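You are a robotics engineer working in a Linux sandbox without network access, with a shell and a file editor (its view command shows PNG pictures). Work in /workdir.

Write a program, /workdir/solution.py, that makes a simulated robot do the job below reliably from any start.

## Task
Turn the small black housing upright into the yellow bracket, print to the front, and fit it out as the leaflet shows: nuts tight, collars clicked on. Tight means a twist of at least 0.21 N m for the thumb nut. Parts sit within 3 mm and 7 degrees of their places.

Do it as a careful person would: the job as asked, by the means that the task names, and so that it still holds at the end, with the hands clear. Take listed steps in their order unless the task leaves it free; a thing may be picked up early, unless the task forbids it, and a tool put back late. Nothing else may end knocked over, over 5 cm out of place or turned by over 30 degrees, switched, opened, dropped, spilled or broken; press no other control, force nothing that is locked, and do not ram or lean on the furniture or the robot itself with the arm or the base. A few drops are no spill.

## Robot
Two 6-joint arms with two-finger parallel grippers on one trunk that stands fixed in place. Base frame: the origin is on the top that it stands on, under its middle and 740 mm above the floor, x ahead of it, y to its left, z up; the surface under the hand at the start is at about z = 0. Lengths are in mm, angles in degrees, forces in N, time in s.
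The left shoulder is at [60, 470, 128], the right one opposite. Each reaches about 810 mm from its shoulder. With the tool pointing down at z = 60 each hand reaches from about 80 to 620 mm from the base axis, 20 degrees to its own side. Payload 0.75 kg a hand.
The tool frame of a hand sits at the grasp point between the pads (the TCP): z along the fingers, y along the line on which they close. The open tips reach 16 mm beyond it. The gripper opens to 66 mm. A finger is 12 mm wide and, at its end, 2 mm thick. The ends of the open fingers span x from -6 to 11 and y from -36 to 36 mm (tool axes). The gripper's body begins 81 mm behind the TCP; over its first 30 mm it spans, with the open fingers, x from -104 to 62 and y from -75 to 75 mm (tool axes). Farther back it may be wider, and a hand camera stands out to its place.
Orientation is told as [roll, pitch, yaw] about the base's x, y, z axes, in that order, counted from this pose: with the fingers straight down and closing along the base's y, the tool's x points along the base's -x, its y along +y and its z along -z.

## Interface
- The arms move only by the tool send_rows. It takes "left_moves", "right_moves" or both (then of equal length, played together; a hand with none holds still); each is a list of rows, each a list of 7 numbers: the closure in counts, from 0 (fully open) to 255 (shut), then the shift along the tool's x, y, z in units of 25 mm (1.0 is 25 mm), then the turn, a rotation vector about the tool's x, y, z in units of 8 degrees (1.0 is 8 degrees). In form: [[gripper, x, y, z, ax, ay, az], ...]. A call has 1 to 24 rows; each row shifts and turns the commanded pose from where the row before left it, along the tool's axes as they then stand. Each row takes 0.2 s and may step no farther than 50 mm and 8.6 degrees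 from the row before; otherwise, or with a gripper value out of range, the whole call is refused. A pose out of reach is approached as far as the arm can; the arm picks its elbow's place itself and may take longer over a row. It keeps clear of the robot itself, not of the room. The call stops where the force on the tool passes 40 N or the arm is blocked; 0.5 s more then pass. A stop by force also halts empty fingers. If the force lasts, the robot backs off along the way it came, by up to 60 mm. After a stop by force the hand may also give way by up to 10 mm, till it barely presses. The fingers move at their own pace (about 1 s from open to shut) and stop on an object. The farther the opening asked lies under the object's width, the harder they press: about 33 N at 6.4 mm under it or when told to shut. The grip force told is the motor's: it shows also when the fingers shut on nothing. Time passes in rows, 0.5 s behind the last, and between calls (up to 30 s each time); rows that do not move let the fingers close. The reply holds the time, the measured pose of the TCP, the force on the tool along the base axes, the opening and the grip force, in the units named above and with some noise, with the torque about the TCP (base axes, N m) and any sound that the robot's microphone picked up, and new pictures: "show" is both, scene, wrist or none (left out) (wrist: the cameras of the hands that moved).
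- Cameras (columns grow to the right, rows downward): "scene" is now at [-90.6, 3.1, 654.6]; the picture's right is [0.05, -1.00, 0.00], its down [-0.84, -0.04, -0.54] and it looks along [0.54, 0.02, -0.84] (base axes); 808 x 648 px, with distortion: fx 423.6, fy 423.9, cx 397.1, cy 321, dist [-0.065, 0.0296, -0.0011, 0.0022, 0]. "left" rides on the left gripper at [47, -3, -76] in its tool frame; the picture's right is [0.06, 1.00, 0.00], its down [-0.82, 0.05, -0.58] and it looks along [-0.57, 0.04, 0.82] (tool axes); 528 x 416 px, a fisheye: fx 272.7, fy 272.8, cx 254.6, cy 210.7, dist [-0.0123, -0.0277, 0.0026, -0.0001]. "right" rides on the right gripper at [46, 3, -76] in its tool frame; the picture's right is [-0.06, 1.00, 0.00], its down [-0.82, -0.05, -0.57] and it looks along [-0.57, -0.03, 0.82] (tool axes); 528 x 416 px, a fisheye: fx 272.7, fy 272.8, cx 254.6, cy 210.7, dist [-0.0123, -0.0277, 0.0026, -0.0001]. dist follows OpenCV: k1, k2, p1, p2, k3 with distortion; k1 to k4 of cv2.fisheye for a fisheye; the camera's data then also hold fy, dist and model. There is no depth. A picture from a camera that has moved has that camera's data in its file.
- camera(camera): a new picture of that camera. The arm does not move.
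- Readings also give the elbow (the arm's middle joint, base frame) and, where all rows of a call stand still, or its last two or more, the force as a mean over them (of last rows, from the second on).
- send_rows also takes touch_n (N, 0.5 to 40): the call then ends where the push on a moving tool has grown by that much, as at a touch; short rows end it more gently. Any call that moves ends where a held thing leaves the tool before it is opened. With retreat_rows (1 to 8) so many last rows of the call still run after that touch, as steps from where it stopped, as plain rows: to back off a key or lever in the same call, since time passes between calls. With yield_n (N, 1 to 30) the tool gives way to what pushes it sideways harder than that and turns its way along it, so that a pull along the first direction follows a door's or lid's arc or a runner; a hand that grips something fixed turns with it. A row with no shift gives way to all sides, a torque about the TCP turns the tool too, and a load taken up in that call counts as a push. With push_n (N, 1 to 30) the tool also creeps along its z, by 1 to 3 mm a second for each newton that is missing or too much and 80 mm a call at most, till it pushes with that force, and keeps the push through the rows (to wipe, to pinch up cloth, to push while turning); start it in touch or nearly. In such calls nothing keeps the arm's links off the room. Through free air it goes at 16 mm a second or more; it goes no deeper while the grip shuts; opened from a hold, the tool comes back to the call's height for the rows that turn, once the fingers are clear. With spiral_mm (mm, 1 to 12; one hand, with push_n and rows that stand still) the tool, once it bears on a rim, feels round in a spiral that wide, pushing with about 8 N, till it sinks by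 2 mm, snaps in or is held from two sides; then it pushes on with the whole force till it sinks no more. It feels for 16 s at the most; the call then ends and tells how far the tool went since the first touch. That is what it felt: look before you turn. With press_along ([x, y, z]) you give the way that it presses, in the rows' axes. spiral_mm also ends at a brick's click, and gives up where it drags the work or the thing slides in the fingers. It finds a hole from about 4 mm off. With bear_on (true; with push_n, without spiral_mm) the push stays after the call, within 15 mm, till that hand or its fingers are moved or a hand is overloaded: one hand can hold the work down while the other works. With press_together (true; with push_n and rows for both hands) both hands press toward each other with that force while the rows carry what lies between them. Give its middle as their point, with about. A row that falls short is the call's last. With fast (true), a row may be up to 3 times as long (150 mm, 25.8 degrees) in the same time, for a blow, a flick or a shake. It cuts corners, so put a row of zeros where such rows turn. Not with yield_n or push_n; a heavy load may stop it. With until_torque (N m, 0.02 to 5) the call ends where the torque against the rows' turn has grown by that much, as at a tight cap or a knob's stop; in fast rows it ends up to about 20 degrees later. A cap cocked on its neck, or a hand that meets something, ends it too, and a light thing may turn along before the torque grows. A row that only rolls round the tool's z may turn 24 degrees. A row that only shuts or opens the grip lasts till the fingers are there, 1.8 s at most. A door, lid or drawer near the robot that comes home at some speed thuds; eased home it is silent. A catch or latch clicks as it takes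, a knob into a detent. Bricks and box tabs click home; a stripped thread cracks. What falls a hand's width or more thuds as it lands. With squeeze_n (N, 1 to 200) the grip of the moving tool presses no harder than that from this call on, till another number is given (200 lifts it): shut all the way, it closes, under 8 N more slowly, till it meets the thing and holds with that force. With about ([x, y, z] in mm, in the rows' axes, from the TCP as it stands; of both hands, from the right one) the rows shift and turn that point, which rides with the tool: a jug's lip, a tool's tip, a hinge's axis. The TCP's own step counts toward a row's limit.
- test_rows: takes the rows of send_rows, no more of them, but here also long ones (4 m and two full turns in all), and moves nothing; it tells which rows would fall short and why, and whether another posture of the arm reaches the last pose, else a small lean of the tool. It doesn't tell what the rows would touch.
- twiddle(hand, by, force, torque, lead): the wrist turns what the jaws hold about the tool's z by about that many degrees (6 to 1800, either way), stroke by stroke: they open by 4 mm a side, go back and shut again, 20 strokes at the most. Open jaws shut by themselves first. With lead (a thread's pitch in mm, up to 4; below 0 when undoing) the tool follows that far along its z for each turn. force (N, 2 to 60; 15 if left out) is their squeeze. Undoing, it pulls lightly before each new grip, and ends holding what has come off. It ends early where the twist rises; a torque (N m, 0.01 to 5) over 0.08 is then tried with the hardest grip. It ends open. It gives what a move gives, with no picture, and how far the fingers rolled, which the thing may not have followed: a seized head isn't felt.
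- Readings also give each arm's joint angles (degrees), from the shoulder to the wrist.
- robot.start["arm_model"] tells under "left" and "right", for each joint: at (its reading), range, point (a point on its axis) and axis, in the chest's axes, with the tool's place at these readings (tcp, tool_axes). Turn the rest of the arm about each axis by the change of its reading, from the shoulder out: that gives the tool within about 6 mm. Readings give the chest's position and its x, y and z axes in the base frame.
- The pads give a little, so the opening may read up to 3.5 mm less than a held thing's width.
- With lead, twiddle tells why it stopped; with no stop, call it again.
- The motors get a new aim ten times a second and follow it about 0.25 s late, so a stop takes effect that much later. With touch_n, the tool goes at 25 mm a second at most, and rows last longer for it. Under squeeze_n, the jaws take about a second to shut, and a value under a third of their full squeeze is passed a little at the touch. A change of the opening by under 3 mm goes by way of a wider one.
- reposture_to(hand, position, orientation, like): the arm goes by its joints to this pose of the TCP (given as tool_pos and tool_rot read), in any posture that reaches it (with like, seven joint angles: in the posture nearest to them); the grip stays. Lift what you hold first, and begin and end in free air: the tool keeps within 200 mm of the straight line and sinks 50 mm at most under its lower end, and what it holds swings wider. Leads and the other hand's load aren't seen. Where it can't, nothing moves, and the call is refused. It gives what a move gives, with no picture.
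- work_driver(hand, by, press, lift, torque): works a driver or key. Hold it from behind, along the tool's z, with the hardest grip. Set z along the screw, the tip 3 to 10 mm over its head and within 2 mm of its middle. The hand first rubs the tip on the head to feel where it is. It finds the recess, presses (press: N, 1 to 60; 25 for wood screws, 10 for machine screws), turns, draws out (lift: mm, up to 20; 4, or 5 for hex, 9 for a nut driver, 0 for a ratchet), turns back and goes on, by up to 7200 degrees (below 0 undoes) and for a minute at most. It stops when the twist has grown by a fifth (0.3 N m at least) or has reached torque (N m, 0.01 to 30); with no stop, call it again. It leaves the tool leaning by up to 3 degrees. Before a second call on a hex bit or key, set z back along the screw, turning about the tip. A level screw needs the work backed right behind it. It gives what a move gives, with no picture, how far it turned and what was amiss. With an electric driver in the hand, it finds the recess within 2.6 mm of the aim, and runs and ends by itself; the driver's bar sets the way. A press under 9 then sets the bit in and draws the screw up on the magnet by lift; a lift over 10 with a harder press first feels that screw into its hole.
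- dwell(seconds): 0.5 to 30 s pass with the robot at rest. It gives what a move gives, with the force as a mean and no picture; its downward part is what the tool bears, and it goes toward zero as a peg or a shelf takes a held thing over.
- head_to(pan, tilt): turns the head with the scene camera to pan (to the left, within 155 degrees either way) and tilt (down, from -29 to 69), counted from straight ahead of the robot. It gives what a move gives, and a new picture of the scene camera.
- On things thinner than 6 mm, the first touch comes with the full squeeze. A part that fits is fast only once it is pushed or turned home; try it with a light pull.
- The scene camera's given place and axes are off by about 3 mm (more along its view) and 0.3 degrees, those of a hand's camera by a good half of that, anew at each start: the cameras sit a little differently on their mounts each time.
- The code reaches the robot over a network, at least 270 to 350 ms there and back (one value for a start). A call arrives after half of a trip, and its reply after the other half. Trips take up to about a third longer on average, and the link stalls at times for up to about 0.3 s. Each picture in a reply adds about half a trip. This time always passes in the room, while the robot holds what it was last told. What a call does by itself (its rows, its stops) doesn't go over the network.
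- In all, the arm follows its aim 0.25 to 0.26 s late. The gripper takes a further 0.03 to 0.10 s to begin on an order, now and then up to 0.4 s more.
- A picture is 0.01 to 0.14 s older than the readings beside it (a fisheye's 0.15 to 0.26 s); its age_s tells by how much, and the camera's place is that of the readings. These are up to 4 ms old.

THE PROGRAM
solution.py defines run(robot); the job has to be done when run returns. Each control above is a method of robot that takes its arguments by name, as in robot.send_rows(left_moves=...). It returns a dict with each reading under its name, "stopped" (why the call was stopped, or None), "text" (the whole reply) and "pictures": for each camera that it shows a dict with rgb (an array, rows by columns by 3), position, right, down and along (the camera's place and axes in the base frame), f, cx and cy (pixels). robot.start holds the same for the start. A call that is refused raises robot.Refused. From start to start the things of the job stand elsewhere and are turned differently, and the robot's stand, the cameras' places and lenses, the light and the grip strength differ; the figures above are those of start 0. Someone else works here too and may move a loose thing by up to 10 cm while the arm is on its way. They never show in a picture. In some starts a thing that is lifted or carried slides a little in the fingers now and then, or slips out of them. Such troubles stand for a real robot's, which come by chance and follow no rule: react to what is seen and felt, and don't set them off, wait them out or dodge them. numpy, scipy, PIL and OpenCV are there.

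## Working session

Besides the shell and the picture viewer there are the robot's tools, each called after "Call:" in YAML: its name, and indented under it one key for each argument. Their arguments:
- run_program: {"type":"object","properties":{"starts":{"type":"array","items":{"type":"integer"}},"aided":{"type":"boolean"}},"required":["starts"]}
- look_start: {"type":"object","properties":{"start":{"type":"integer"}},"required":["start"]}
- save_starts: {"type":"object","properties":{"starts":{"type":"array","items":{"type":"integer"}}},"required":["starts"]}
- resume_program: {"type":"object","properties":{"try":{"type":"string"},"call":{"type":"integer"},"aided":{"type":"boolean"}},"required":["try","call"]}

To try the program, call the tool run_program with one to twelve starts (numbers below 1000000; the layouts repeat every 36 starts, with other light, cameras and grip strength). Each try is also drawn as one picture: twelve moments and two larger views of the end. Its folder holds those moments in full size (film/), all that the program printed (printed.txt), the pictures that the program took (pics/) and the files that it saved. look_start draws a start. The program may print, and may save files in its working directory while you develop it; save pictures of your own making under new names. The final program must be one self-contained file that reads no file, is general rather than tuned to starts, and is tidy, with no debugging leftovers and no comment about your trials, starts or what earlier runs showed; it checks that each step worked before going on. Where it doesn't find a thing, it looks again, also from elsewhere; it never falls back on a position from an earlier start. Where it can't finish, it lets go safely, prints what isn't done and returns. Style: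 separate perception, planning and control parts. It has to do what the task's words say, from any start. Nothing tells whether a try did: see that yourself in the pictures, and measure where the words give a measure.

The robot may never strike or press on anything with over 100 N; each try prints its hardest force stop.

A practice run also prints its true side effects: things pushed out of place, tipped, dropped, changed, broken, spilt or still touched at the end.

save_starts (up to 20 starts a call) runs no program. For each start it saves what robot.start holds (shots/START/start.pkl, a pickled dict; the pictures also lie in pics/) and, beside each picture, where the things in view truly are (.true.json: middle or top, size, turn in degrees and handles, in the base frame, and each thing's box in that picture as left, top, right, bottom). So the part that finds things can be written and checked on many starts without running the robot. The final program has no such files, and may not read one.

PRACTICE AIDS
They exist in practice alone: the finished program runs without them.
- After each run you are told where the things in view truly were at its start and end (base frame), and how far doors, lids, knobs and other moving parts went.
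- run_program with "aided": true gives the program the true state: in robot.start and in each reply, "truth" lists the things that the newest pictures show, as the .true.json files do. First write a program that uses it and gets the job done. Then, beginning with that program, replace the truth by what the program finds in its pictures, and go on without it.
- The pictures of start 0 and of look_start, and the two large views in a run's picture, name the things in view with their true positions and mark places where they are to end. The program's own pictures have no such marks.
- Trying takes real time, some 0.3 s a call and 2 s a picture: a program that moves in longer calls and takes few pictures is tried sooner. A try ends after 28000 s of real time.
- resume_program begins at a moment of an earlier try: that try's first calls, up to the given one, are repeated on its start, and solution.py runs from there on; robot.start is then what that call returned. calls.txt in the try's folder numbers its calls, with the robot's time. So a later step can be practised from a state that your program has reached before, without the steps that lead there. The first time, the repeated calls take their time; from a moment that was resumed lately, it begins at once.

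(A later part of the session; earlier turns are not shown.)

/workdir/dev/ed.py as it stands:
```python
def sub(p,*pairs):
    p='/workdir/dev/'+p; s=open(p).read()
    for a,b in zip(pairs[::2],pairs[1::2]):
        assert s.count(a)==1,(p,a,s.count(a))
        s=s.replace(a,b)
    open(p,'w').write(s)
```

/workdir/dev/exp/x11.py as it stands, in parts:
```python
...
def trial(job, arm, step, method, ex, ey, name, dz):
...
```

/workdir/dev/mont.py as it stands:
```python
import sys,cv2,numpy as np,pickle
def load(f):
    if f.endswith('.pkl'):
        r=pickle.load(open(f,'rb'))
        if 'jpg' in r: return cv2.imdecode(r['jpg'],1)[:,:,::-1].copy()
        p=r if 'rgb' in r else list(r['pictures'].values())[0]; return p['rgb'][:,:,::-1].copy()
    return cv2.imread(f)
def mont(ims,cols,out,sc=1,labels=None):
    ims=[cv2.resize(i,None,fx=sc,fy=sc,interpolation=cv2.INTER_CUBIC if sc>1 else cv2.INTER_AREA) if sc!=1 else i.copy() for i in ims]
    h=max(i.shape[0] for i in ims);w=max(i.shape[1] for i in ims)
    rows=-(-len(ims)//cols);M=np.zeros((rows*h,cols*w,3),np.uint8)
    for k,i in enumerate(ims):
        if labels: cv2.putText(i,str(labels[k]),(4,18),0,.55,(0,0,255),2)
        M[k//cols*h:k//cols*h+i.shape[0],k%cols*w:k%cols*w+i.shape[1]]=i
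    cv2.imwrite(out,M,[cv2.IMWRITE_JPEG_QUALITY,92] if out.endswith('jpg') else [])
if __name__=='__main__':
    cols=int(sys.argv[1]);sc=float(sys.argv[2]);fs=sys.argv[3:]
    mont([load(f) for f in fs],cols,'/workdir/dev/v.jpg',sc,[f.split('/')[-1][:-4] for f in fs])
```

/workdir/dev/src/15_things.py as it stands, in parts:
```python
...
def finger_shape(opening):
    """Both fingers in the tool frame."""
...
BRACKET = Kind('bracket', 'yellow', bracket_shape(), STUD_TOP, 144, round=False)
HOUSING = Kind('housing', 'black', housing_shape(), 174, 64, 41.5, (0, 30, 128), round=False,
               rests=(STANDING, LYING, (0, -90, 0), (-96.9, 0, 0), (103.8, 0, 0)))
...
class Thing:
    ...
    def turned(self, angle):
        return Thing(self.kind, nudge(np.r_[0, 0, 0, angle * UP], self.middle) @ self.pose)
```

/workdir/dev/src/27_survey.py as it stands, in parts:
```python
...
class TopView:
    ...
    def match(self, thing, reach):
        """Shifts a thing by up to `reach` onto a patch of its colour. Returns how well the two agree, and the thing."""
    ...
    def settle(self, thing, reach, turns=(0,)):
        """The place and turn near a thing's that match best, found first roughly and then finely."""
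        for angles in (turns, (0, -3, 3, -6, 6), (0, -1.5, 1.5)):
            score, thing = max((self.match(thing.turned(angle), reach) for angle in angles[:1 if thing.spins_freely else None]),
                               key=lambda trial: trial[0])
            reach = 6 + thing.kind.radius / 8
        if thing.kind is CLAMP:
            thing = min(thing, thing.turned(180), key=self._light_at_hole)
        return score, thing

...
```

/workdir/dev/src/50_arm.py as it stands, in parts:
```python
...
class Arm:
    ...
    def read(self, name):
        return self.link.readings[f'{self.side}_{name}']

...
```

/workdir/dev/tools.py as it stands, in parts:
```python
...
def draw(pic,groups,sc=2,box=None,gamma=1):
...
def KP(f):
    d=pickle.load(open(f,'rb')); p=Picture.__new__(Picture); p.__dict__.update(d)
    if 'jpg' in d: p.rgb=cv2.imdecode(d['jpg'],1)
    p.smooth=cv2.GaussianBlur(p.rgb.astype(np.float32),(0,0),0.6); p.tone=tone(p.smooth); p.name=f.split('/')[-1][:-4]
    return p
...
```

```bash
cd /workdir/dev; cat src/60_job.py; cat pre.py tools.py; ls exp
```

```text
# ======================================================================================
# Control: the job
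# ======================================================================================

class Job:
    def __init__(self, robot):
        self.link = Link(robot)
        self.arms = {side: Arm(self.link, side) for side in ('left', 'right')}
        self.bench = Bench({side: arm.linkage for side, arm in self.arms.items()})

    def tasks(self):
        """What has to be done, in order."""
        yield 'find the bracket', self.find_bracket
        for side in self.arms:
            yield f'calibrate the {side} arm', partial(self.calibrate, side)
        for step in self.bench.steps:
            yield f'fit the {step.name}', partial(self.fit, step)
            if step.kind is NUT:
                yield f'tighten the {step.name}', partial(self.screw_down, step)

    def insist(self, name, task, tries=7):
        """Tries a task until it has worked, and withdraws after each try that has not. Tells whether it has."""
        for _ in range(tries):
            try:
                task()
                return True
            except Trouble as trouble:
                print(f'Could not {name}: {trouble}.')
                log('TROUBLE', name, trouble)
                if isinstance(trouble, Mishap):
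                    self.bench.fallen.add(trouble.kind)
                self.withdraw()
        return False

    # ---- moving about

    def go(self, arm, goal):
        """Takes a clear route to a tool pose."""
        load = (arm.held.kind.shape, arm.in_hand) if arm.held else None
        opening = max(arm.opening, FULL_OPENING * (1 - arm.closure / 255))
        path = plan_route(Surroundings(arm.linkage, self.bench.bodies(), opening, load), arm.tool, goal)
        if path:
            arm.parked = False
            if arm.follow(path):
                return
        self.bench.failed.append((arm.side, goal))
        raise Trouble('the arm was stopped on its way' if path else 'there is no clear route')

    def park(self, *arms):
        for arm in arms or self.arms.values():
            if not arm.parked:
                self.go(arm, parking_pose(arm.linkage))
                arm.parked = True

    def use(self, side):
        """An arm, with the other one out of its way."""
        self.park(*(arm for arm in self.arms.values() if arm.side != side))
        return self.arms[side]

    def withdraw(self):
        """Leaves what a hand holds on the table, and parks the arms."""
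        for arm in self.arms.values():
            with suppress(Trouble):
                if arm.held:
                    self.put_away(arm)
            for _ in range(3):
                with suppress(Trouble):
                    if not arm.parked:
                        arm.relax()
                        if arm.closure == closure_for(0):
                            arm.set_fingers(arm.opening + 10)
                        arm.rise(45)
                        self.park(arm)

    # ---- looking

    def survey(self):
        """Takes in the table with the scene camera, and returns its top view."""
        self.park()
        picture = self.link.picture('scene')
        correct_scene_camera(picture, [arm.linkage.shoulder for arm in self.arms.values()])
        view = self.bench.take_in(picture)
        keep(picture, 'scene', B=self.bench.bracket and self.bench.bracket.pose, loose=[(t.kind.name, t.pose) for t in self.bench.loose])
        log('SURVEY', *[f'{t.kind.name[-6:]}{t.middle[:2].round()}' + ('' if t.pose[2, 2] > 0.9 else 'L') for t in self.bench.loose], self.bench.leaflet and self.bench.leaflet.pose[:2, 3])
        return view

    def find_bracket(self):
        self.bench.take_in(self.link.picture('scene'))
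        self.park()
        self.bench.bracket = None  # the arms may have hidden a part of it
        self.survey()
        for pan in (35, -35, 0):
            if not self.bench.bracket:
                self.link.call('head_to', pan=pan, tilt=50)
                self.survey()
        if not self.bench.bracket:
            raise Trouble('it is not to be seen')

    def observe(self, arm):
        """A picture from a hand at rest, whose pose is corrected by the bracket in it."""
        arm.relax()
        picture = arm.look()
        fit = arm.localise(picture, [self.bench.bracket.body], self.bench.clutter())
        log('localise', round(fit.score, 2), fit.count, fit.step)
        return picture

    def looks_at(self, target, count):
        """So many hands' pictures of a point, from different sides, each with its arm."""
        for side, view in itertools.islice(self.bench.views_of(target), 0, None, 3):
            with suppress(Trouble):
                arm = self.use(side)
                arm.closure = closure_for(FULL_OPENING)
                self.go(arm, view)
                count -= 1
                yield arm, self.observe(arm)
            if count == 0:
                return

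    def search(self, kind, view):
        """Looks where the scene camera cannot, until no part of a kind is missing."""
        for place in itertools.islice(self.bench.hiding_places(view), 12):
            log('SEARCH', place)
            for arm, picture in self.looks_at(place, 1):
                self.bench.take_in(picture, arm.own_bodies(picture))
                keep(picture, 'search', B=self.bench.bracket.pose, w=arm.opening, loose=[(t.kind.name, t.pose) for t in self.bench.loose])
            if not self.bench.lacks(kind):
                return
        raise Trouble(f'a {kind.name} is not to be seen')

    def calibrate(self, side):
        """Learns an arm's errors from a few views of the bracket."""
        arm, good = self.use(side), 0
        for goal in calibration_views(Surroundings(arm.linkage, self.bench.bodies(), FULL_OPENING), self.bench.bracket):
            with suppress(Trouble):
                self.go(arm, goal)
                arm.relax()
                picture = arm.look()
                arm.calibrate_mount(picture)
                fit = arm.localise(picture, [self.bench.bracket.body], self.bench.clutter())
                log('calibrate', arm.side, arm.mount[:3, 3], round(fit.score, 2), fit.count, fit.step)
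                keep(picture, 'cal', B=self.bench.bracket.pose)
                good += fit.score > 0.7
            if good == 4:
                return
        if good < 2:
            raise Trouble('its camera does not find the bracket')

    # ---- picking up and putting down

    def pick(self, arm, thing, grasp):
        """Takes a thing up, or returns False if it turns out to rest elsewhere."""
        kind, bench = thing.kind, self.bench
        arm.closure = closure_for(bench.opening_for(arm.side, thing, thing.pose @ grasp))
        self.go(arm, shifted(thing.pose @ grasp, 42 * UP))
        picture = self.observe(arm)
        seen = locate(picture, thing, bench.bodies(thing) + arm.own_bodies(picture), kind in bench.fallen)
        keep(picture, 'measure', B=bench.bracket.pose, thing=(seen or thing).pose, kind=kind.name, w=arm.opening, prior=thing.pose)
        if not seen:
            bench.loose.remove(thing)
            bench.failed.append((arm.side, arm.tool))
            raise Trouble(f'the {kind.name} is not where it was')
        off, thing.pose = difference(seen.pose, thing.pose), seen.pose
        log('measure', kind.name, off)
        if np.linalg.norm(off) > 16:
            return False
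        goal = thing.pose @ grasp
        arm.lower(goal, (12, 4, 0))
        if np.linalg.norm(arm.miss(goal, TIP)) > 2:
            arm.lower(goal, [0])
        arm.relax()
        if np.linalg.norm(arm.miss(goal, TIP)) < 4.5:
            arm.set_fingers(0)
        log('closed', arm.opening, difference(goal, arm.tool))
        if abs(arm.opening - kind.width) > 7:
            bench.failed.append((arm.side, goal))
            raise Mishap(kind, f'the fingers did not get hold of the {kind.name}')
        bench.loose.remove(thing)
        arm.take(thing)
        arm.rise(30)
        return True

    def measure_load(self, arm, picture):
        """Corrects the pose of the held thing in the hand."""
        others = [(finger_shape(arm.opening), picture.tool)] + self.bench.bodies()
        in_hand, score = fit_held(picture, arm.held.kind, arm.as_gripped, others)
        log('load', round(score, 2), carry(in_hand, arm.held.kind.grip) - carry(arm.as_gripped, arm.held.kind.grip), turn_vector(in_hand[:3, :3] @ arm.as_gripped[:3, :3].T))
        if score > 0.35:
            arm.in_hand = in_hand
        keep(picture, 'load', B=self.bench.bracket.pose, thing=picture.tool @ arm.in_hand, kind=arm.held.kind.name, w=arm.opening, gripped=arm.as_gripped, fitted=[(t.kind.name, t.pose) for t in self.bench.placed])

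    def hold_at(self, arm, frame):
        """Brings the held thing to a pose, also if it has slid in the fingers on the way. Returns a picture from there."""
        for _ in range(3):
            self.go(arm, frame @ inverse(arm.in_hand))
            picture, before = self.observe(arm), arm.in_hand
            self.measure_load(arm, picture)
            if np.linalg.norm(difference(arm.in_hand, before) * [1, 1, 1, 2, 2, 2]) < 8:
                return picture
            arm.as_gripped = arm.in_hand
        raise Trouble(f'the {arm.held.kind.name} does not stay put in the fingers')

    def set_down(self, arm, goal):
        """Leaves the held thing on the table."""
        thing = arm.held
        self.hold_at(arm, shifted(goal, 26 * UP))
        arm.lower(goal @ inverse(arm.in_hand), (14, 6), carry(arm.in_hand, thing.kind.middle))
        arm.sink(20)
        log('down', difference(arm.tool @ arm.in_hand, goal), arm.read('force'))
        thing.pose = shifted(goal, difference(arm.tool @ arm.in_hand, goal)[:3] * [1, 1, 0])
        self.bench.loose.append(thing)
        arm.let_go()

    def put_away(self, arm):
        """Frees a hand: onto a free spot if there is a way to one, else onto what is under it."""
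        for goal in itertools.islice(self.bench.chooser(arm.held).ways_down(arm.side, arm.tool, arm.in_hand), 4):
            with suppress(Trouble):
                self.set_down(arm, goal)
            if not arm.held:
                return
        arm.sink(300)
        arm.let_go()

    def make_room(self):
        """Moves the parts that the upright housing would put out of reach."""
        for _ in range(5):
            thing, transfer = self.bench.plan_clearing()
            if not thing:
                return
            log('CLEAR', thing.kind.name, thing.middle, transfer.side, tool_angles(transfer.grasp), transfer.goal[:3, 3])
            arm = self.use(transfer.side)
            if self.pick(arm, thing, transfer.grasp):
                self.set_down(arm, transfer.goal)

    def bring(self, step):
        """Gets a part for a step into a hand, by way of the table if need be. Returns the arm and the part's goal."""
        for _ in range(6):
            thing, plan = self.bench.plan(step)
            if not plan:
                raise Trouble(f'no {step.kind.name} can be reached')
            log('PLAN', step.name, thing.pose[:3, 3], [(t.side, tool_angles(t.grasp), t.goal[:3, 3], round(t.effort)) for t in plan])
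            arm = self.use(plan[0].side)
            if self.pick(arm, thing, plan[0].grasp):
                if len(plan) == 1:
                    return arm, plan[0].goal
                self.set_down(arm, plan[0].goal)
        raise Trouble(f'the {step.kind.name} does not get to its place')

    # ---- fitting

    def on_seat(self, arm, picture, step, goal):
        """The goal, corrected by where a picture shows the tower or the spout that the part goes to."""
        if not step.base:
            return goal
        base = self.bench.fitted[step.base]
        fit = fit_seat(picture, base, step.place[:3, 3] + step.entry * UP, arm.own_bodies(picture) + self.bench.bodies(base))
        log('seat', round(fit.score, 2), fit.count, fit.step)
        return fit.motion @ goal if fit.score > 0.4 and fit.count > 18 else goal

    def align(self, arm, step, goal):
        """Holds the part just over its place, lined up by the camera. Returns the corrected goal."""
        picture = self.hold_at(arm, goal @ pose(step.aside + (step.entry + 24) * UP))
        near = self.on_seat(arm, picture, step, goal) @ pose(np.multiply(step.aside, 0.5))
        arm.lower(near @ inverse(arm.in_hand), (step.entry + 18, step.entry + 12), carry(arm.in_hand, step.point))
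        picture = self.observe(arm)
        self.measure_load(arm, picture)
        goal = self.on_seat(arm, picture, step, goal)
        if Surroundings(arm.linkage, self.bench.bodies(), arm.opening).clearance(goal @ inverse(arm.in_hand)) < -4:
            raise Trouble(f'the {step.kind.name} has shifted too far in the fingers')
        return goal

    def insert(self, arm, step, goal):
        """Feels the held part into its place. Tells whether it is there."""
        tool, point, clicks = goal @ inverse(arm.in_hand), carry(arm.in_hand, step.point), self.link.clicks
        if not step.snug:
            arm.lower(tool, (step.entry + 7, step.entry + 3), point)
        elif arm.tip_in(shifted(tool, step.entry * UP), point):
            tool = shifted(tool, -arm.miss(tool, point) * [1, 1, 0])
        else:
            return False
        if not arm.feel_in(tool, point, step.within, twist=1.2 * (not step.kind.round)):
            return False
        if step.kind is COLLAR:
            return arm.click_on(clicks + 1) or arm.click_on(clicks + 1)
        self.measure_load(arm, self.observe(arm))
        log('home', difference(arm.tool @ arm.in_hand, goal))
        return carry(arm.tool @ arm.in_hand, step.point)[2] - carry(goal, step.point)[2] < step.within + 2

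    def seat(self, arm, step, goal):
        """Gets the held part into its place, and returns that as it was seen."""
        for _ in range(3):
            seen = self.align(arm, step, goal)
            if self.insert(arm, step, seen):
                return seen
            log('NOT IN', step.name)
            arm.rise(max(5, seen[2, 3] + step.entry + 15 - (arm.tool @ arm.in_hand)[2, 3]))
        self.bench.failed.append((arm.side, arm.tool))
        raise Trouble('it does not go in')

    def confirm(self, step, arm, picture):
        """Books a step as done if a hand's picture shows its part in place."""
        bench, thing = self.bench, self.bench.presumed
        keep(picture, 'after', B=bench.bracket.pose, w=arm.opening, thing=thing.pose, kind=thing.kind.name, fitted=[(t.kind.name, t.pose) for t in bench.fitted.values()])
        if step.sinks:
            thing = shows_in_bore(picture, step.kind, thing.pose[:3, 3] + (step.sinks + step.entry) * UP) and thing
        else:
            thing = find_in_place(picture, thing, bench.bodies(thing) + arm.own_bodies(picture))
        log('confirm', step.name, bool(thing))
        if thing:
            bench.fitted[step.name], bench.presumed = thing, None
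        return bool(thing)

    def fit(self, step):
        """One try at a step of the leaflet."""
        bench, view = self.bench, self.survey()
        if bench.lacks(step.kind):
            if bench.presumed and any(self.confirm(step, *look) for look in self.looks_at(bench.presumed.middle, 3)):
                return
            self.search(step.kind, view)
        bench.presumed = None
        if step.kind is HOUSING:
            self.make_room()
        goal = bench.goal(step)
        try:
            arm, goal = self.bring(step)
            goal = self.seat(arm, step, goal)
            arm.let_go()
        except Mishap:
            bench.presumed = Thing(step.kind, shifted(goal, -step.sinks * UP))
            raise
        bench.presumed = Thing(step.kind, shifted(goal, -step.sinks * UP))
        if not self.confirm(step, arm, self.observe(arm)):
            raise Trouble('it is not seen in its place')

    def screw_down(self, step):
        """Runs a nut down its stud in strokes of the last joint, and tightens it."""
        bench, nut = self.bench, self.bench.fitted[step.name]
        grip = bench.goal(step)[:3, 3] * [1, 1, 0] + (PEDESTAL_TOP + CLAMP.height + 8) * UP
        side, start, stroke = bench.plan_turning(nut, grip)
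        log('strokes', side, stroke, start is not None and tool_angles(start))
        if not side:
            raise Trouble('there is no room to turn it')
        arm, middle, wide = self.use(side), start @ pose(rotation=turn(stroke / 2 * UP)), NUT.width + 10
        arm.closure = closure_for(wide + 2)
        self.go(arm, shifted(middle, 36 * UP))
        self.observe(arm)
        arm.lower(middle, (12, 5, 0))
        arm.relax()

        def rolled():
            return turn_vector(start[:3, :3].T @ arm.tool[:3, :3])[2]

        turned, twist = 0.0, 0.0
        try:
            for _ in range(int(4000 / stroke) + 6):
                if np.linalg.norm(arm.miss(middle, FINGER_TIP * UP)) > 6:
                    raise Trouble('the fingers are not round it')
                arm.roll(wide, -rolled())
                free = arm.roll(0, stroke, pace=24 if turned < 1800 else 12, until_torque=0.18)
                turned += rolled()
                log('stroke', round(turned), round(rolled()), -arm.miss(middle, FINGER_TIP * UP), arm.opening, round(arm.twist, 2), arm.read('force'))
                if abs(arm.opening - NUT.width) > 4:
                    raise Trouble('the fingers have lost it')
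                if not free:
                    arm.roll(wide, -rolled())
                    arm.set_fingers(0)
                    if (twist := arm.tighten(min(stroke, 60))) > TWIST_ENOUGH:
                        break
        finally:
            arm.roll(wide, stroke / 2 - rolled())
        arm.rise(35)
        log('TIGHT', twist, turned)
        if twist <= TWIST_ENOUGH:
            raise Trouble('it does not get tight')
        bench.presumed, nut.pose = nut, pose(grip - 8 * UP)
        del bench.fitted[step.name]
        ok = self.confirm(step, arm, self.observe(arm))
        bench.fitted[step.name], bench.presumed = nut, None


def run(robot):
    job = Job(robot)
    tasks = list(job.tasks())
    while tasks and job.insist(*tasks[0]):
        tasks.pop(0)
    job.withdraw()
    print('Not done: ' + ', '.join(name for name, _ in tasks) + '.' if tasks else 'The cable guide is assembled.')
import glob as _g
for _f in sorted(_g.glob('/workdir/dev/src/*.py')): exec(compile(open(_f).read(),_f,'exec'))
exec(open('/workdir/dev/tools.py').read())
import glob,pickle,sys,json,time
sys.path.insert(0,'/workdir/dev')
from mont import mont
np.set_printoptions(suppress=True,precision=2,linewidth=170)
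TOOL_DOWN=np.diag([-1.,1.,-1.])
def toolpose(l,h): return pose(l[h+'_tool_pos'],Rotation.from_euler('xyz',l[h+'_tool_rot'],degrees=True).as_matrix()@TOOL_DOWN)
def LP(run,i):
    r=pickle.load(open(glob.glob(f'/workdir/runs/{run}*/p{i:03d}*.pkl')[0],'rb')); h=list(r['pictures'])[0]
    p=Picture(r['pictures'][h]); p.hand=h; p.last=r['last']; p.truth=r.get('truth')
    if h!='scene': p.tool=toolpose(p.last,h); p.width=p.last[h+'_width']
    return p
def draw(pic,groups,sc=2,box=None,gamma=1):
    im=cv2.resize((255*(pic.rgb[:,:,::-1]/255.)**gamma).astype('uint8'),None,fx=sc,fy=sc,interpolation=cv2.INTER_CUBIC)
    for bodies,others,*kw in groups:
        o=visible_outline(pic,bodies,others,*kw)
        if len(o.points)==0: continue
        px=pic.project(o.points); off,q=nearest_edges(pic,px,o,2)
        for (u,v),a,b in zip(px,off,q):
            cv2.circle(im,(int(((u+.5)*sc-.5)*16),int(((v+.5)*sc-.5)*16)),14,(255,255,0) if abs(a)<1.2 and b>.25 else (255,0,255),-1,cv2.LINE_AA,4)
    if box: im=im[int(box[1]*sc):int(box[3]*sc),int(box[0]*sc):int(box[2]*sc)]
    return im
from scipy.spatial import cKDTree
def calibrate(make,P,keys,views,rounds=(4,3,2,2),psig=3.0,clear=3.0,verbose=True):
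    """views: dicts pic, frame, others, pivot, spread ; make(P,view)->Shape"""
    P={k:v+(.0137*np.sin(7.3*j+1) if k in keys else 0) for j,(k,v) in enumerate(P.items())}; P0=dict(P); nk=len(keys)
    for v in views: v.setdefault('step',np.zeros(6))
    for reach in rounds:
        cache={}; data=[]
        for v in views:
            key=v.get('key')
            if key not in cache:
                S=make(P,v); cache[key]=(S,[(make({**P,k:P[k]+1e-5},v).points-S.points)/1e-5 for k in keys],cKDTree(S.points))
            S,D,tree=cache[key]; pic=v['pic']; F=nudge(v['step'],v['pivot'])@v['frame']
            o=visible_outline(pic,[(S,F)],v['others'],clear)
            if len(o.points)<5: data.append(None); continue
            idx=tree.query(carry(inverse(F),o.points))[1]; px=pic.project(o.points); off,q=nearest_edges(pic,px,o,reach)
            Jp=np.stack([((pic.project(carry(F,S.points[idx]+.01*d[idx]))-px)/.01*o.normals).sum(1) for d in D],1)
            Jv=np.stack([((pic.project(carry(nudge(v['step']+.01*a,v['pivot'])@v['frame'],S.points[idx]))-px)/.01*o.normals).sum(1) for a in np.eye(6)],1)
            data.append((Jp,Jv,off,q))
        n=nk+6*len(views); x=np.zeros(n)
        for width in np.geomspace(reach,.6,5):
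            H=np.zeros((n,n)); g=np.zeros(n); H[:nk,:nk]=np.eye(nk)/psig**2; g[:nk]=[(P0[k]-P[k])/psig**2 for k in keys]
            for j,(v,d) in enumerate(zip(views,data)):
                s=nk+6*j+np.arange(6); pr=np.asarray(v['spread'],float)**-2.; H[s,s]+=pr; g[s]-=pr*v['step']
                if d is None: continue
                Jp,Jv,off,q=d; I=np.r_[np.arange(nk),s]; J=np.c_[Jp,Jv]; r=off-J@x[I]; w=q/(1+(r/width)**2)**2*min(1,100/len(r))/width**2
                H[np.ix_(I,I)]+=J.T@(w[:,None]*J); g[I]+=J.T@(w*off); v['score']=np.mean((np.abs(r)<1.2)*np.minimum(1,2*q)); v['rms']=np.median(np.abs(r))
            x=np.linalg.solve(H,g)
        for k,d in zip(keys,x): P[k]+=d
        for j,v in enumerate(views): v['step']=v['step']+x[nk+6*j:][:6]
    sd=np.sqrt(np.diag(np.linalg.inv(H)))
    if verbose: print({k:round(float(P[k]),2) for k in P}); print('sd',dict(zip(keys,[round(float(s),2) for s in sd])))
    return P
def SP(i,c='scene'):
    s=pickle.load(open(f'/workdir/shots/{i}/start.pkl','rb')); p=Picture(s['pictures'][c]); p.hand=c; p.last=s
    p.truth=json.load(open(f'/workdir/shots/{i}/pics/000_{c}.true.json'))['things']
    if c!='scene': p.tool=toolpose(s,c); p.width=s[c+'_width']
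    return p
BR=[(300,50),(200,0),(300,-50),(250,0),(150,0),(300,50),(150,50),(250,0),(300,50),(250,0),(300,50),(300,-50),(150,50),(300,50),(150,50),(250,50),(250,0),(250,100),(250,50),(150,0),(250,0),(250,-50),(300,50),(300,50),(250,0),(300,50),(150,0),(250,100),(250,0),(200,0),(300,50),(250,100),(200,50),(200,0),(250,0),(200,-50)]
def KP(f):
    d=pickle.load(open(f,'rb')); p=Picture.__new__(Picture); p.__dict__.update(d)
    if 'jpg' in d: p.rgb=cv2.imdecode(d['jpg'],1)
    p.smooth=cv2.GaussianBlur(p.rgb.astype(np.float32),(0,0),0.6); p.tone=tone(p.smooth); p.name=f.split('/')[-1][:-4]
    return p
def KS(run,pat='*'): return [KP(f) for f in sorted(glob.glob(f'/workdir/runs/{run}*/k*{pat}*.pkl'))]
def truth_thing(t):
    kind = {'small black housing': HOUSING, 'green spring': SPRING, 'white slider': SLIDER, 'toe clamp': CLAMP, 'grey hose spout': SPOUT, 'thumb nut': NUT, 'orange collar': COLLAR}.get(t['name'])
    if kind is None: return None
    if kind is HOUSING and t['tilt'] > 45: return Thing(kind, pose(t['centre'], turn([0, 0, t['yaw'] + 90]) @ turn([0, 90, 0])) @ pose([0, 0, -87]))
    return Thing(kind, pose([*t['centre'][:2], t['foot_top_z'][0]], turn([0, 0, t['yaw']])))
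e1.py
h.py
x1.py
x10.py
x11.py
x12.py
x13.py
x14.py
x2.py
x3.py
x4.py
x5.py
x6.py
x7.py
x8.py
x9.py
```

```bash
cd /workdir/dev; python3 - <<'E'
from ed import sub
sub('src/27_survey.py',"""            score, thing = max((self.match(thing.turned(angle), reach) for angle in angles[:1 if thing.spins_freely else None]),
                               key=lambda trial: trial[0])
""","""            score, thing = max((self.match(thing.turned(angle), reach) for angle in ((0,) if thing.spins_freely else angles)),
                               key=lambda trial: trial[0])
""")
E
ls /workdir/runs | tail -8; ls /workdir/runs/024_start40*; sed -n 1,200p /workdir/runs/024_start40*/log.txt | cut -c1-220 | grep -n -i -E "TASK|feel|load|NOT IN|PLAN|TROUBLE|seat|lower|home" | sed -n 1,140p
```

```text
021_start19
021_start3
021_start5
022_start0
024_start36
024_start40
024_start57
024_start62
calls.pkl
calls.txt
cp_calibrate_left_arm.pkl
cp_calibrate_right_arm.pkl
cp_find_bracket.pkl
cp_fit_housing.pkl
cp_fit_left_toe_clamp.pkl
cp_fit_right_thumb_nut.pkl
cp_fit_right_toe_clamp.pkl
film
film.png
k0004_scene.pkl
k0007_cal.pkl
k0010_cal.pkl
k0013_cal.pkl
k0016_cal.pkl
k0020_cal.pkl
k0023_cal.pkl
k0026_cal.pkl
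k0029_cal.pkl
k0031_scene.pkl
k0034_measure.pkl
k0043_scene.pkl
k0046_measure.pkl
k0057_load.pkl
k0066_measure.pkl
k0076_load.pkl
k0079_load.pkl
k0088_measure.pkl
k0098_load.pkl
k0102_load.pkl
k0156_load.pkl
k0160_load.pkl
k0211_load.pkl
k0214_load.pkl
k0218_load.pkl
k0268_load.pkl
k0271_load.pkl
k0281_scene.pkl
k0284_measure.pkl
k0293_load.pkl
k0297_load.pkl
k0308_load.pkl
k0313_after.pkl
k0315_scene.pkl
k0318_measure.pkl
k0327_load.pkl
k0331_load.pkl
k0341_load.pkl
k0346_after.pkl
k0348_scene.pkl
k0351_measure.pkl
k0360_load.pkl
k0364_load.pkl
k0417_load.pkl
k0420_load.pkl
k0424_load.pkl
k0434_load.pkl
k0439_after.pkl
k0441_scene.pkl
k0444_measure.pkl
k0447_measure.pkl
k0450_measure.pkl
k0453_measure.pkl
k0456_measure.pkl
k0459_measure.pkl
k0463_scene.pkl
k0466_measure.pkl
k0469_measure.pkl
k0472_measure.pkl
k0475_measure.pkl
k0478_measure.pkl
k0481_measure.pkl
k0485_scene.pkl
k0488_measure.pkl
k0491_measure.pkl
k0494_measure.pkl
k0497_measure.pkl
k0500_measure.pkl
k0503_measure.pkl
k0507_scene.pkl
k0510_measure.pkl
k0513_measure.pkl
k0516_measure.pkl
k0519_measure.pkl
k0522_measure.pkl
k0525_measure.pkl
k0529_scene.pkl
k0532_measure.pkl
k0535_measure.pkl
k0538_measure.pkl
k0541_measure.pkl
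k0544_measure.pkl
k0547_measure.pkl
k0551_scene.pkl
k0554_measure.pkl
k0557_measure.pkl
k0560_measure.pkl
k0563_measure.pkl
k0566_measure.pkl
k0569_measure.pkl
k0573_scene.pkl
k0576_measure.pkl
k0579_measure.pkl
k0582_measure.pkl
k0585_measure.pkl
k0588_measure.pkl
k0591_measure.pkl
log.txt
pics
printed.txt
solution.py
1:[0] TASK find the bracket t 0.0 cpu 1
18:[4] TASK calibrate the left arm t 10.4 cpu 9
23:[16] TASK calibrate the right arm t 32.8 cpu 11
28:[29] TASK fit the housing t 58.0 cpu 13
35:[35]    lower 12 [0.5 0.9 2.1] [-0.3 -0.3  0.2]
36:[36]    lower 4 [-0.3 -0.5  4.8] [ 0.1 -0.4  0.2]
37:[37]    lower 0 [-0.2 -0.4  8.8] [ 0.2 -0.5 -0.3]
38:[38]    lower 0 [-0.1 -0.3  8.7] [ 0.1 -0.4 -0.6]
40:[39] TROUBLE fit the housing the fingers did not get hold of the toe clamp
47:[47]    lower 12 [ 0.7 -1.  -0.8] [-0.2 -0.1  0.4]
48:[48]    lower 4 [-0.2  0.6 -0. ] [-0.1  0.3 -0.1]
49:[49]    lower 0 [ 0.2 -0.1  2.1] [ 0.2 -0.1 -0.3]
50:[50]    lower 0 [ 1.8  0.6 -0.8] [-0.1 -0.2 -0.2]
53:[57] load 0.85 [ 0.5  0.  -0.5] [-0.  -0.4 -0.6]
54:[58]    lower 14 [ 0.2 -0.7 -2.4] [ 0.4 -0.  -0.1]
55:[59]    lower 6 [ 2.4  1.5 -1.6] [-0.3 -0.1  0.2]
57:[63] PLAN housing [  7.9 237.5  18.7] [('left', array([  0., -48.,   0.]), array([190., 240.,   0.]), 11), ('left', array([  0., -10.,   0.]), array([154.3,   0.3,  12. ]), 7)]
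61:[67]    lower 12 [-2.3  0.3 -1.5] [-0.1  0.   0.1]
62:[68]    lower 4 [-0.8 -0.1 -0.6] [-0.2  0.2  0.1]
63:[69]    lower 0 [ 1.1 -1.  -1.1] [0.4 0.1 0. ]
66:[76] load 0.64 [-3.5 -0.5  1.1] [  0.2 -31.9  -0.1]
68:[79] load 0.68 [ 0.1 -0.2 -0.1] [ 0.1 -0.1 -0.1]
69:[80]    lower 14 [-0.9  1.5  0.2] [-0.1  0.4  0.1]
70:[81]    lower 6 [-0.1 -0.9  0.1] [-0.1 -0.2  0.2]
72:[85] PLAN housing [189.1 238.5   0. ] [('left', array([  0., -10.,   0.]), array([154.3,   0.3,  12. ]), 7)]
76:[89]    lower 12 [ 0.9  0.1 -2.1] [ 0.5  0.4 -0.4]
77:[90]    lower 4 [ 1.  -0.1 -1.9] [-0.2 -0.2 -0.2]
78:[91]    lower 0 [-1.7  1.6 -0.8] [ 0.3 -0.   0.3]
79:[92]    lower 0 [ 0.3  0.5 -1. ] [-0.4 -0.2 -0. ]
82:[98] load 0.51 [-0.4 -0.1  0.2] [-0.2  1.1  0.2]
83:[99]    lower 58.0 [-1.3 -0.4 -0.2] [-0.2  0.1  0.5]
84:[100]    lower 52.0 [ 1.7 -1.  -0.3] [ 0.3 -0.2  0. ]
86:[102] load 0.38 [-0.  -0.   0.3] [-0.   0.9  0. ]
87:[103]    lower 47.0 [-2.2 -0.3  1. ] [ 0.2  0.3 -0. ]
88:[104]    lower 43.0 [-0.8  1.  -0.2] [-0.   0.1  0. ]
89:[105]    lower 38.819031215673704 [-0.3  0.8  0.1] [-0.1  0.   0. ]
90:[105] feel 0 [-0.3  0.8 39. ] F [-0.7, -1.4, 0.3]
91:[106]    lower 33.46380107714987 [-0.3 -0.5  0.3] [ 0.   0.1 -0.1]
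92:[106] feel 0 [-0.3 -0.5 33.8] F [-0.7, -2.2, 0.5]
93:[107]    lower 26.78022598908251 [-0.3 -0.2  1.3] [-0.2  0.1 -0.1]
94:[107] feel 0 [-0.3 -0.2 28.1] F [-1.1, -1.7, 1.1]
95:[108]    lower 20.063815043251708 [-0.3 -0.3  0.1] [-0.1  0.1 -0.1]
96:[108] feel 0 [-0.3 -0.3 20.1] F [-0.7, -2.5, -0.9]
97:[109]    lower 12.123852331698146 [-0.3 -0.4  0.4] [-0.   0.1 -0.2]
98:[109] feel 0 [-0.3 -0.4 12.5] F [-0.4, -3.1, 0.3]
99:[110]    lower 4.476992346659955 [-0.1 -0.4  3.5] [ 0.1 -0.  -0.1]
100:[110] feel 0 [-0.1 -0.4  7.9] F [-2.0, -0.3, 13.2]
101:[111]    lower -0.06912201668967555 [-0.2 -0.8  8. ] [ 0.4 -0.  -0.2]
102:[111] feel 0 [-0.2 -0.8  7.9] F [-3.3, 1.9, 16.6]
103:[113]    lower 4.074212254679395 [-0.1 -0.6  3.9] [ 0.2 -0.  -0.1]
104:[113] feel 1 [-0.1 -0.6  8. ] F [-2.5, -0.6, 11.6]
105:[115]    lower 8.264338282218034 [-0.  -1.   2.6] [0.  0.1 0.5]
106:[115] feel 2 [-0.6 -0.5 10.9] F [0.1, -1.3, 0.4]
107:[117]    lower 11.487307448624762 [1.2 0.4 3.1] [-0.   0.1 -0.4]
108:[117] feel 3 [ 1.3 -0.8 14.6] F [-0.9, -5.2, -1.2]
109:[119]    lower 17.489634890993358 [ 0.7 -1.6  4.6] [ 1.  -0.3 -0.7]
110:[119] feel 4 [ 1.6 -0.5 22.1] F [-1.3, -9.2, -0.3]
111:[121]    lower 24.819538948608454 [ 1.8  0.4 -0.5] [-0.  -0.1  0. ]
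112:[121] feel 5 [ 0.3  0.1 24.3] F [1.0, -1.2, -0.4]
113:[122]    lower 18.8055067669238 [2.  0.3 0.7] [-0.1 -0.1  0. ]
114:[122] feel 5 [ 0.4  0.  19.5] F [1.7, -1.9, -0.1]
115:[123]    lower 12.50483643482579 [1.9 0.2 0.8] [-0.2 -0.1 -0. ]
116:[123] feel 5 [ 0.3 -0.  13.3] F [2.1, -0.9, -0.1]
117:[124]    lower 5.344130936303401 [2.  0.5 2.6] [-0.3 -0.1  0.1]
118:[124] feel 5 [0.4 0.2 8. ] F [0.3, -0.1, 11.6]
119:[125]    lower -0.01400642642653338 [ 2.1 -0.1  7.9] [ 0.  -0.3 -0.1]
120:[125] feel 5 [ 0.6 -0.3  7.8] F [-0.7, 1.4, 13.0]
121:[127]    lower 7.5883004337618445 [-1.4  0.6  0.5] [-0.5  0.2  0.5]
122:[127] feel 6 [ 0.1 -0.3  8.1] F [-1.1, 3.0, 0.5]
123:[128]    lower 2.6350568108756818 [-1.4  0.6  5.4] [-0.5  0.2  0.5]
124:[128] feel 6 [ 0.1 -0.3  8. ] F [-3.0, 2.5, 10.2]
125:[130]    lower 8.67370927496873 [ 0.7 -1.8  4.4] [ 1.  -0.2 -0.5]
126:[130] feel 7 [ 0.2  0.1 13.1] F [2.1, -10.0, -0.2]
127:[132]    lower 12.522569925139976 [0.9 0.5 1.7] [-0.1 -0.1 -0.1]
128:[132] feel 8 [-0.1 -1.3 14.2] F [1.2, 0.1, 1.2]
129:[133]    lower 8.732131400077066 [0.9 1.3 0.9] [-0.4 -0.1 -0.1]
130:[133] feel 8 [-0.1 -0.6  9.7] F [0.2, 2.2, 2.3]
131:[134]    lower 2.65632364754228 [0.7 1.8 5.3] [-0.5 -0.1 -0.2]
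132:[134] feel 8 [-0.3 -0.1  8. ] F [-1.9, 7.5, 10.3]
133:[136]    lower 7.323920242078117 [-2.1 -0.5  2.1] [0.4 0.1 0.4]
134:[136] feel 9 [0.1 0.3 9.4] F [-0.7, -5.2, 0.3]
135:[137]    lower 3.94481392596731 [-1.8 -0.7  4.3] [0.6 0.1 0.3]
136:[137] feel 9 [0.4 0.1 8.3] F [-0.6, -6.9, 0.9]
137:[139]    lower 9.358089504180413 [ 1.7 -0.4  2.2] [-0.3 -0.2 -0.1]
138:[139] feel 10 [-0.5  0.5 11.6] F [1.9, 0.2, -0.7]
139:[140]    lower 6.079376419691954 [ 1.3 -0.4  1.8] [-0.5 -0.3  0.1]
140:[140] feel 10 [-0.9  0.5  7.9] F [1.0, 4.3, 0.2]
141:[141]    lower 0.9105793297791536 [ 1.3 -1.4  7. ] [-0.4 -0.2  0.3]
142:[141] feel 10 [-0.9 -0.5  7.9] F [-1.7, 3.2, 13.0]
143:[143]    lower 9.043613247766558 [-0.9 -1.4  4.9] [ 0.4  0.2 -0.3]
144:[143] feel 11 [ 0.2 -3.7 13.9] F [-1.1, 2.5, -1.9]
145:[145]    lower 14.444240554213366 [-0.6 -5.2  4.4] [ 0.8 -0.1  0. ]
146:[145] feel 12 [ 0.2 -2.6 18.8] F [0.9, -5.9, -1.9]
147:[147]    lower 20.876694500706037 [-0.5 -0.8 -0.4] [0.  0.1 0.5]
148:[147] feel 13 [-2.9 -2.2 20.5] F [1.7, -1.3, 2.7]
149:[148]    lower 15.002134385912797 [-0.7 -0.2 -1.8] [0.  0.1 0.6]
150:[148] feel 13 [-3.1 -1.5 13.2] F [0.5, -1.1, 0.9]
151:[149]    lower 6.201697531552952 [-0.9 -0.6  2.8] [0.2 0.1 0.6]
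152:[149] feel 13 [-3.3 -2.   9. ] F [-0.5, 1.4, 10.4]
153:[150]    lower 1.0160599243477861 [ 0.5 -0.9  8. ] [ 0.5 -0.2  0.4]
154:[150] feel 13 [-1.9 -2.3  9. ] F [0.2, 2.6, 15.2]
155:[152] NOT IN housing
157:[156] load 0.35 [0.1 0.2 0.2] [-0.3  0.5 -0. ]
158:[157]    lower 58.0 [-0.4  0.5  0.4] [0.1 0.  0.2]
159:[158]    lower 52.0 [-0.2  2.1  0.5] [-0.3 -0.2  0.2]
161:[160] load 0.34 [0.2 0.3 0. ] [-0.2 -0.4  0.3]
162:[161]    lower 47.0 [ 0.9 -2.5 -0.2] [ 0.1 -0.2 -0. ]
163:[162]    lower 43.0 [-1.   1.1 -1.8] [-0.6  0.2  0.2]
164:[163]    lower 37.19802478339207 [-0.4 -1.3 -2.3] [-0.4  0.2 -0.1]
165:[163] feel 0 [-0.4 -1.3 34.9] F [-0.6, -3.7, 0.8]
166:[164]    lower 29.411394446327336 [-0.7 -1.1 -2.1] [-0.6  0.2  0. ]
167:[164] feel 0 [-0.7 -1.1 27.3] F [-0.2, -4.1, 0.5]
168:[165]    lower 20.30266207070531 [-0.4 -1.5 -1.7] [-0.7  0.2  0.1]
169:[165] feel 0 [-0.4 -1.5 18.7] F [-1.6, -3.2, 1.2]
170:[166]    lower 10.65014387626465 [-0.4 -1.3 -1.6] [-0.8  0.2  0. ]
171:[166] feel 0 [-0.4 -1.3  9.1] F [-1.8, -2.4, 7.7]
172:[167]    lower 1.0927734160304396 [-0.3 -1.5  7.8] [-0.2  0.  -0.1]
173:[167] feel 0 [-0.3 -1.5  8.9] F [-3.3, 2.1, 17.4]
174:[169]    lower 5.782469283478321 [-0.  -0.7  3.6] [ 0.2 -0.  -0.2]
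175:[169] feel 1 [-0.  -0.7  9.4] F [0.3, -7.6, -0.1]
176:[171]    lower 8.629509736890071 [ 0.2 -0.7  3.5] [ 0.2 -0.1  0.4]
177:[171] feel 2 [-0.4 -0.2 12.1] F [0.3, -3.2, 1.5]
178:[173]    lower 12.123202844187432 [-0.2  0.8  2.1] [-0.4  0.1 -0.2]
179:[173] feel 3 [-0.1 -0.3 14.3] F [-1.2, -3.5, 1.5]
180:[174]    lower 8.77302160176231 [-0.1  1.   1.3] [-0.4  0.1 -0.1]
181:[174] feel 3 [-0.  -0.1 10.1] F [-1.0, -3.2, 0.5]
182:[175]    lower 3.116599701837629 [-0.1  1.3  5.7] [-0.3  0.  -0.1]
183:[175] feel 3 [-0.   0.1  8.8] F [-2.5, -0.8, 13.0]
184:[177]    lower 8.826314868413704 [-0.7 -1.   4.2] [ 0.6 -0.  -0.7]
185:[177] feel 4 [ 0.2  0.1 13.1] F [-1.7, -8.4, 0.4]
186:[179]    lower 12.81563877252006 [1.4 0.8 0.2] [-0.1 -0.2  0.1]
187:[179] feel 5 [-0.2  0.6 13.1] F [1.2, -2.5, 0.3]
188:[180]    lower 7.5599518173475815 [1.5 0.7 1. ] [-0.1 -0.3 -0. ]
189:[180] feel 5 [-0.   0.5  8.6] F [0.2, -1.4, 5.4]
190:[181]    lower 1.5514030432046013 [1.5 0.7 7. ] [ 0.2 -0.3 -0.1]
191:[181] feel 5 [-0.1  0.4  8.5] F [-1.6, 0.2, 16.0]
192:[183]    lower 6.1938125644958575 [-1.7  1.6  2.4] [-0.6  0.2  0.6]
193:[183] feel 6 [-0.2  0.7  8.6] F [-2.3, -1.2, 11.6]
194:[184]    lower 3.1397158605869606 [-1.6  1.4  5.6] [-0.5  0.1  0.6]
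195:[184] feel 6 [-0.1  0.4  8.7] F [-2.7, 0.2, 14.7]
```

```bash
cd /workdir/dev; cat > t38.py <<'E'
exec(open('pre.py').read())
def log(*a): print(*a)
ims=[]
for n in ('k0088_measure','k0098_load','k0102_load','k0284_measure','k0293_load','k0297_load'):
    p=KP(f'/workdir/runs/024_start40/{n}.pkl')
    ims.append(draw(p,[([(HOUSING.shape,p.thing)],[(finger_shape(p.w),p.tool)]),([(BRACKET.shape,p.B)],[(HOUSING.shape,p.thing),(finger_shape(p.w),p.tool)])],sc=1.25,gamma=.6))
cv2.imwrite('v.jpg',np.vstack([np.hstack(ims[:3]),np.hstack(ims[3:])]))
E
python3 t38.py; sed -n 255,330p /workdir/runs/024_start40/log.txt | cut -c1-200
```

```text
[236]    lower 33.61432871185934 [-0.4 -0.6  5.5] [ 0.1 -0.1 -0.1]
[236] feel 5 [-2.  -0.9 39.1] F [-0.4, 0.3, 12.3]
[238]    lower 38.978936838971435 [-0.6 -0.1  0.4] [-0.4  0.2 -0.1]
[238] feel 6 [ 0.9 -1.  39.4] F [0.4, -1.2, 0.1]
[239]    lower 33.91907024342518 [ 3.2 -0.   4.2] [-0.4 -0.3 -0.1]
[239] feel 6 [ 4.7 -1.  38.1] F [1.1, 1.2, 11.1]
[241]    lower 36.918690215459776 [-0.7  0.1  2. ] [ 0.4 -0.   0.3]
[241] feel 7 [-1.2  1.9 38.9] F [1.4, -6.0, 0.5]
[242]    lower 33.37251549650418 [-1.   0.3  5.8] [ 1.  -0.1  0.4]
[242] feel 7 [-1.5  2.2 39.2] F [0.4, -3.2, 3.8]
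[244]    lower 38.53707937613362 [ 0.3 -0.3  0.9] [-0.3 -0.  -0.1]
[244] feel 8 [-0.7 -2.1 39.4] F [-0.4, 0.4, -1.9]
[245]    lower 33.888911900199815 [ 0.1 -0.9  5.1] [-0.1 -0.  -0. ]
[245] feel 8 [-0.9 -2.8 39. ] F [-1.0, 4.6, 4.0]
[247]    lower 38.81572742767017 [ 1.6 -2.   3.7] [ 0.4 -0.1 -0.2]
[247] feel 9 [ 3.7 -1.2 42.5] F [0.8, -6.3, -0.5]
[249]    lower 47.25056659474029 [-0.7 -3.   1.6] [ 0.5 -0.1  0. ]
[249] feel 10 [-2.9 -2.1 48.8] F [0.9, -5.7, -0.4]
[250]    lower 43.32538204075564 [-0.4 -2.4  1.7] [ 0.6 -0.2  0.1]
[250] feel 10 [-2.7 -1.5 45. ] F [0.9, -6.4, -0.3]
[251]    lower 38.02982060794642 [-0.2 -3.1  1.7] [ 0.7 -0.1 -0.2]
[251] feel 10 [-2.4 -2.1 39.8] F [0.5, -6.4, -0.8]
[252]    lower 31.761400637724165 [-0.6 -3.3  8.2] [ 1.6 -0.3  0.2]
[252] feel 10 [-2.8 -2.4 40. ] F [0.3, -4.1, 4.5]
[254]    lower 40.35737018571376 [ 1.6 -1.   0.8] [-0.   0.1 -0.1]
[254] feel 11 [ 2.7 -3.3 41.1] F [-0.6, -1.1, -0.7]
[255]    lower 35.62755655581077 [ 2.  -0.9  2.9] [-0.2 -0.1 -0.1]
[255] feel 11 [ 3.  -3.2 38.5] F [0.5, 0.3, 8.2]
[256]    lower 31.49712479768519 [ 3.2 -0.9  6.8] [-0.1 -0.2 -0.1]
[256] feel 11 [ 4.3 -3.2 38.3] F [1.6, 0.2, 14.2]
[258]    lower 37.77217067702313 [0.8 0.5 0.4] [ 0.   0.1 -0.2]
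[258] feel 12 [ 1.6  3.  38.2] F [1.5, -5.4, -0.4]
[259]    lower 32.67961015869494 [0.4 0.4 6.2] [ 0.8 -0.4 -0.2]
[259] feel 12 [ 1.2  2.9 38.8] F [1.3, -4.5, 2.8]
[261]    lower 38.074476360742835 [-2.4  0.9  1.1] [-0.2  0.2  0. ]
[261] feel 13 [-4.8 -0.4 39.1] F [-1.3, 4.7, -2.9]
[262]    lower 33.6252795112417 [-0.1 -1.8  5.4] [ 0.2 -0.2  0. ]
[262] feel 13 [-2.5 -3.2 39. ] F [0.2, -0.3, 9.3]
[264] NOT IN housing
[265] TROUBLE fit the housing it does not go in
[268] localise 0.97 124 [-0.4  0.4  0.1  0.1 -0.2  0.2]
[268] load 0.59 [-0.5  0.   0.3] [-0.1  8.4 -0.2]
[271] localise 0.99 129 [-0.3  0.8  1.   0.1 -0.1  0.1]
[271] load 0.58 [0.3 0.  0.5] [-0.  -0.  -0.1]
[272]    lower 14 [-0.3 -0.5  0. ] [-0.1 -0.2  0.2]
[273]    lower 6 [ 1.4  1.1 -0.6] [-0.   0.3 -0. ]
[274] down [1.6 0.8 1.5 0.  0.1 0.2] [0.0, 1.4, 8.2]
[281] SURVEY ousing[212. 239.] collar[ 202. -367.] collar[ 120. -336.] mb nut[  41. -314.] mb nut[ 186. -269.] spring[199. 387.]  spout[ 187. -194.]  clamp[435. 341.]  spout[ 271. -261.]  clamp[  22. 
[281] PLAN housing [211.6 239.5   0. ] [('left', array([  0., -30.,   0.]), array([154.3,   0.3,  12. ]), 17)]
[284] localise 0.98 198 [-0.2  0.4  0.7  0.2 -0.1 -0. ]
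[284]    edges [(0.83, 240, array([ 0.9,  1.3, -0.1, -0.1, -0.2,  1.8]))]
[284] measure housing [ 1.2  1.2 -0.1 -0.1 -0.2  1.8]
[285]    lower 12 [ 1.  -2.7 -2. ] [-0.2  0.3 -0.1]
[286]    lower 4 [ 0.4 -0.3  0.5] [0.  0.5 0.4]
[287]    lower 0 [ 0.4  0.9 -0.4] [-0.1  0.3  0.3]
[289] closed 41.3 [-0.4 -0.8  0.4 -0.4 -0.1  0.2]
[293] localise 0.98 107 [ 1.  -0.5 -0.2  0.1  0.2  0. ]
[293] load 0.8 [-0.1 -0.6 -0.4] [0.4 0.1 0.2]
[294]    lower 58.0 [-1.6  2.  -3.5] [-0.3  0.2  0.5]
[295]    lower 52.0 [-0.1 -0.4 -3.1] [ 0.   0.2 -0. ]
[297] localise 0.97 103 [ 0.1 -0.3  0.2 -0.   0.2 -0. ]
[297] load 0.78 [-0.1 -0.6 -0.4] [0.4 0.  0.2]
[298]    lower 47.0 [ 0.4 -0.3 -1.6] [-0.1  0.  -0.1]
[299]    lower 43.0 [-0.   0.9 -1.5] [-0.3  0.  -0.1]
[300]    lower 37.47952344820416 [-0.3  0.5 -3.2] [ 0.   0.  -0.2]
[300] feel 0 [-0.3  0.5 34.2] F [0.4, -4.2, -1.3]
[301]    lower 28.73674548414681 [ 0.2  0.4 -3.7] [ 0.2 -0.  -0.4]
[301] feel 0 [ 0.2  0.4 25. ] F [-0.2, -6.7, -0.8]
[302]    lower 17.99887573491523 [ 0.2  0.2 -2.2] [ 0.5 -0.  -0.6]
[302] feel 0 [ 0.2  0.2 15.8] F [0.5, -4.4, -1.4]
[303]    lower 7.8072771955645806 [ 0.2  0.  -1.4] [ 0.8  0.  -0.9]
[303] feel 0 [0.2 0.  6.4] F [0.2, -4.4, -0.7]
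[304]    lower -1.6294060071553247 [ 0.8 -1.6  4.1] [ 1.6 -0.1 -1.1]
[304] feel 0 [ 0.8 -1.6  2.5] F [-2.4, -5.1, 4.7]
[305]    lower -2.0 [ 0.5 -2.2  5. ] [ 2.3 -0.1 -1.3]
[305] feel 0 [ 0.5 -2.2  3. ] F [-2.0, -5.2, 5.4]
```

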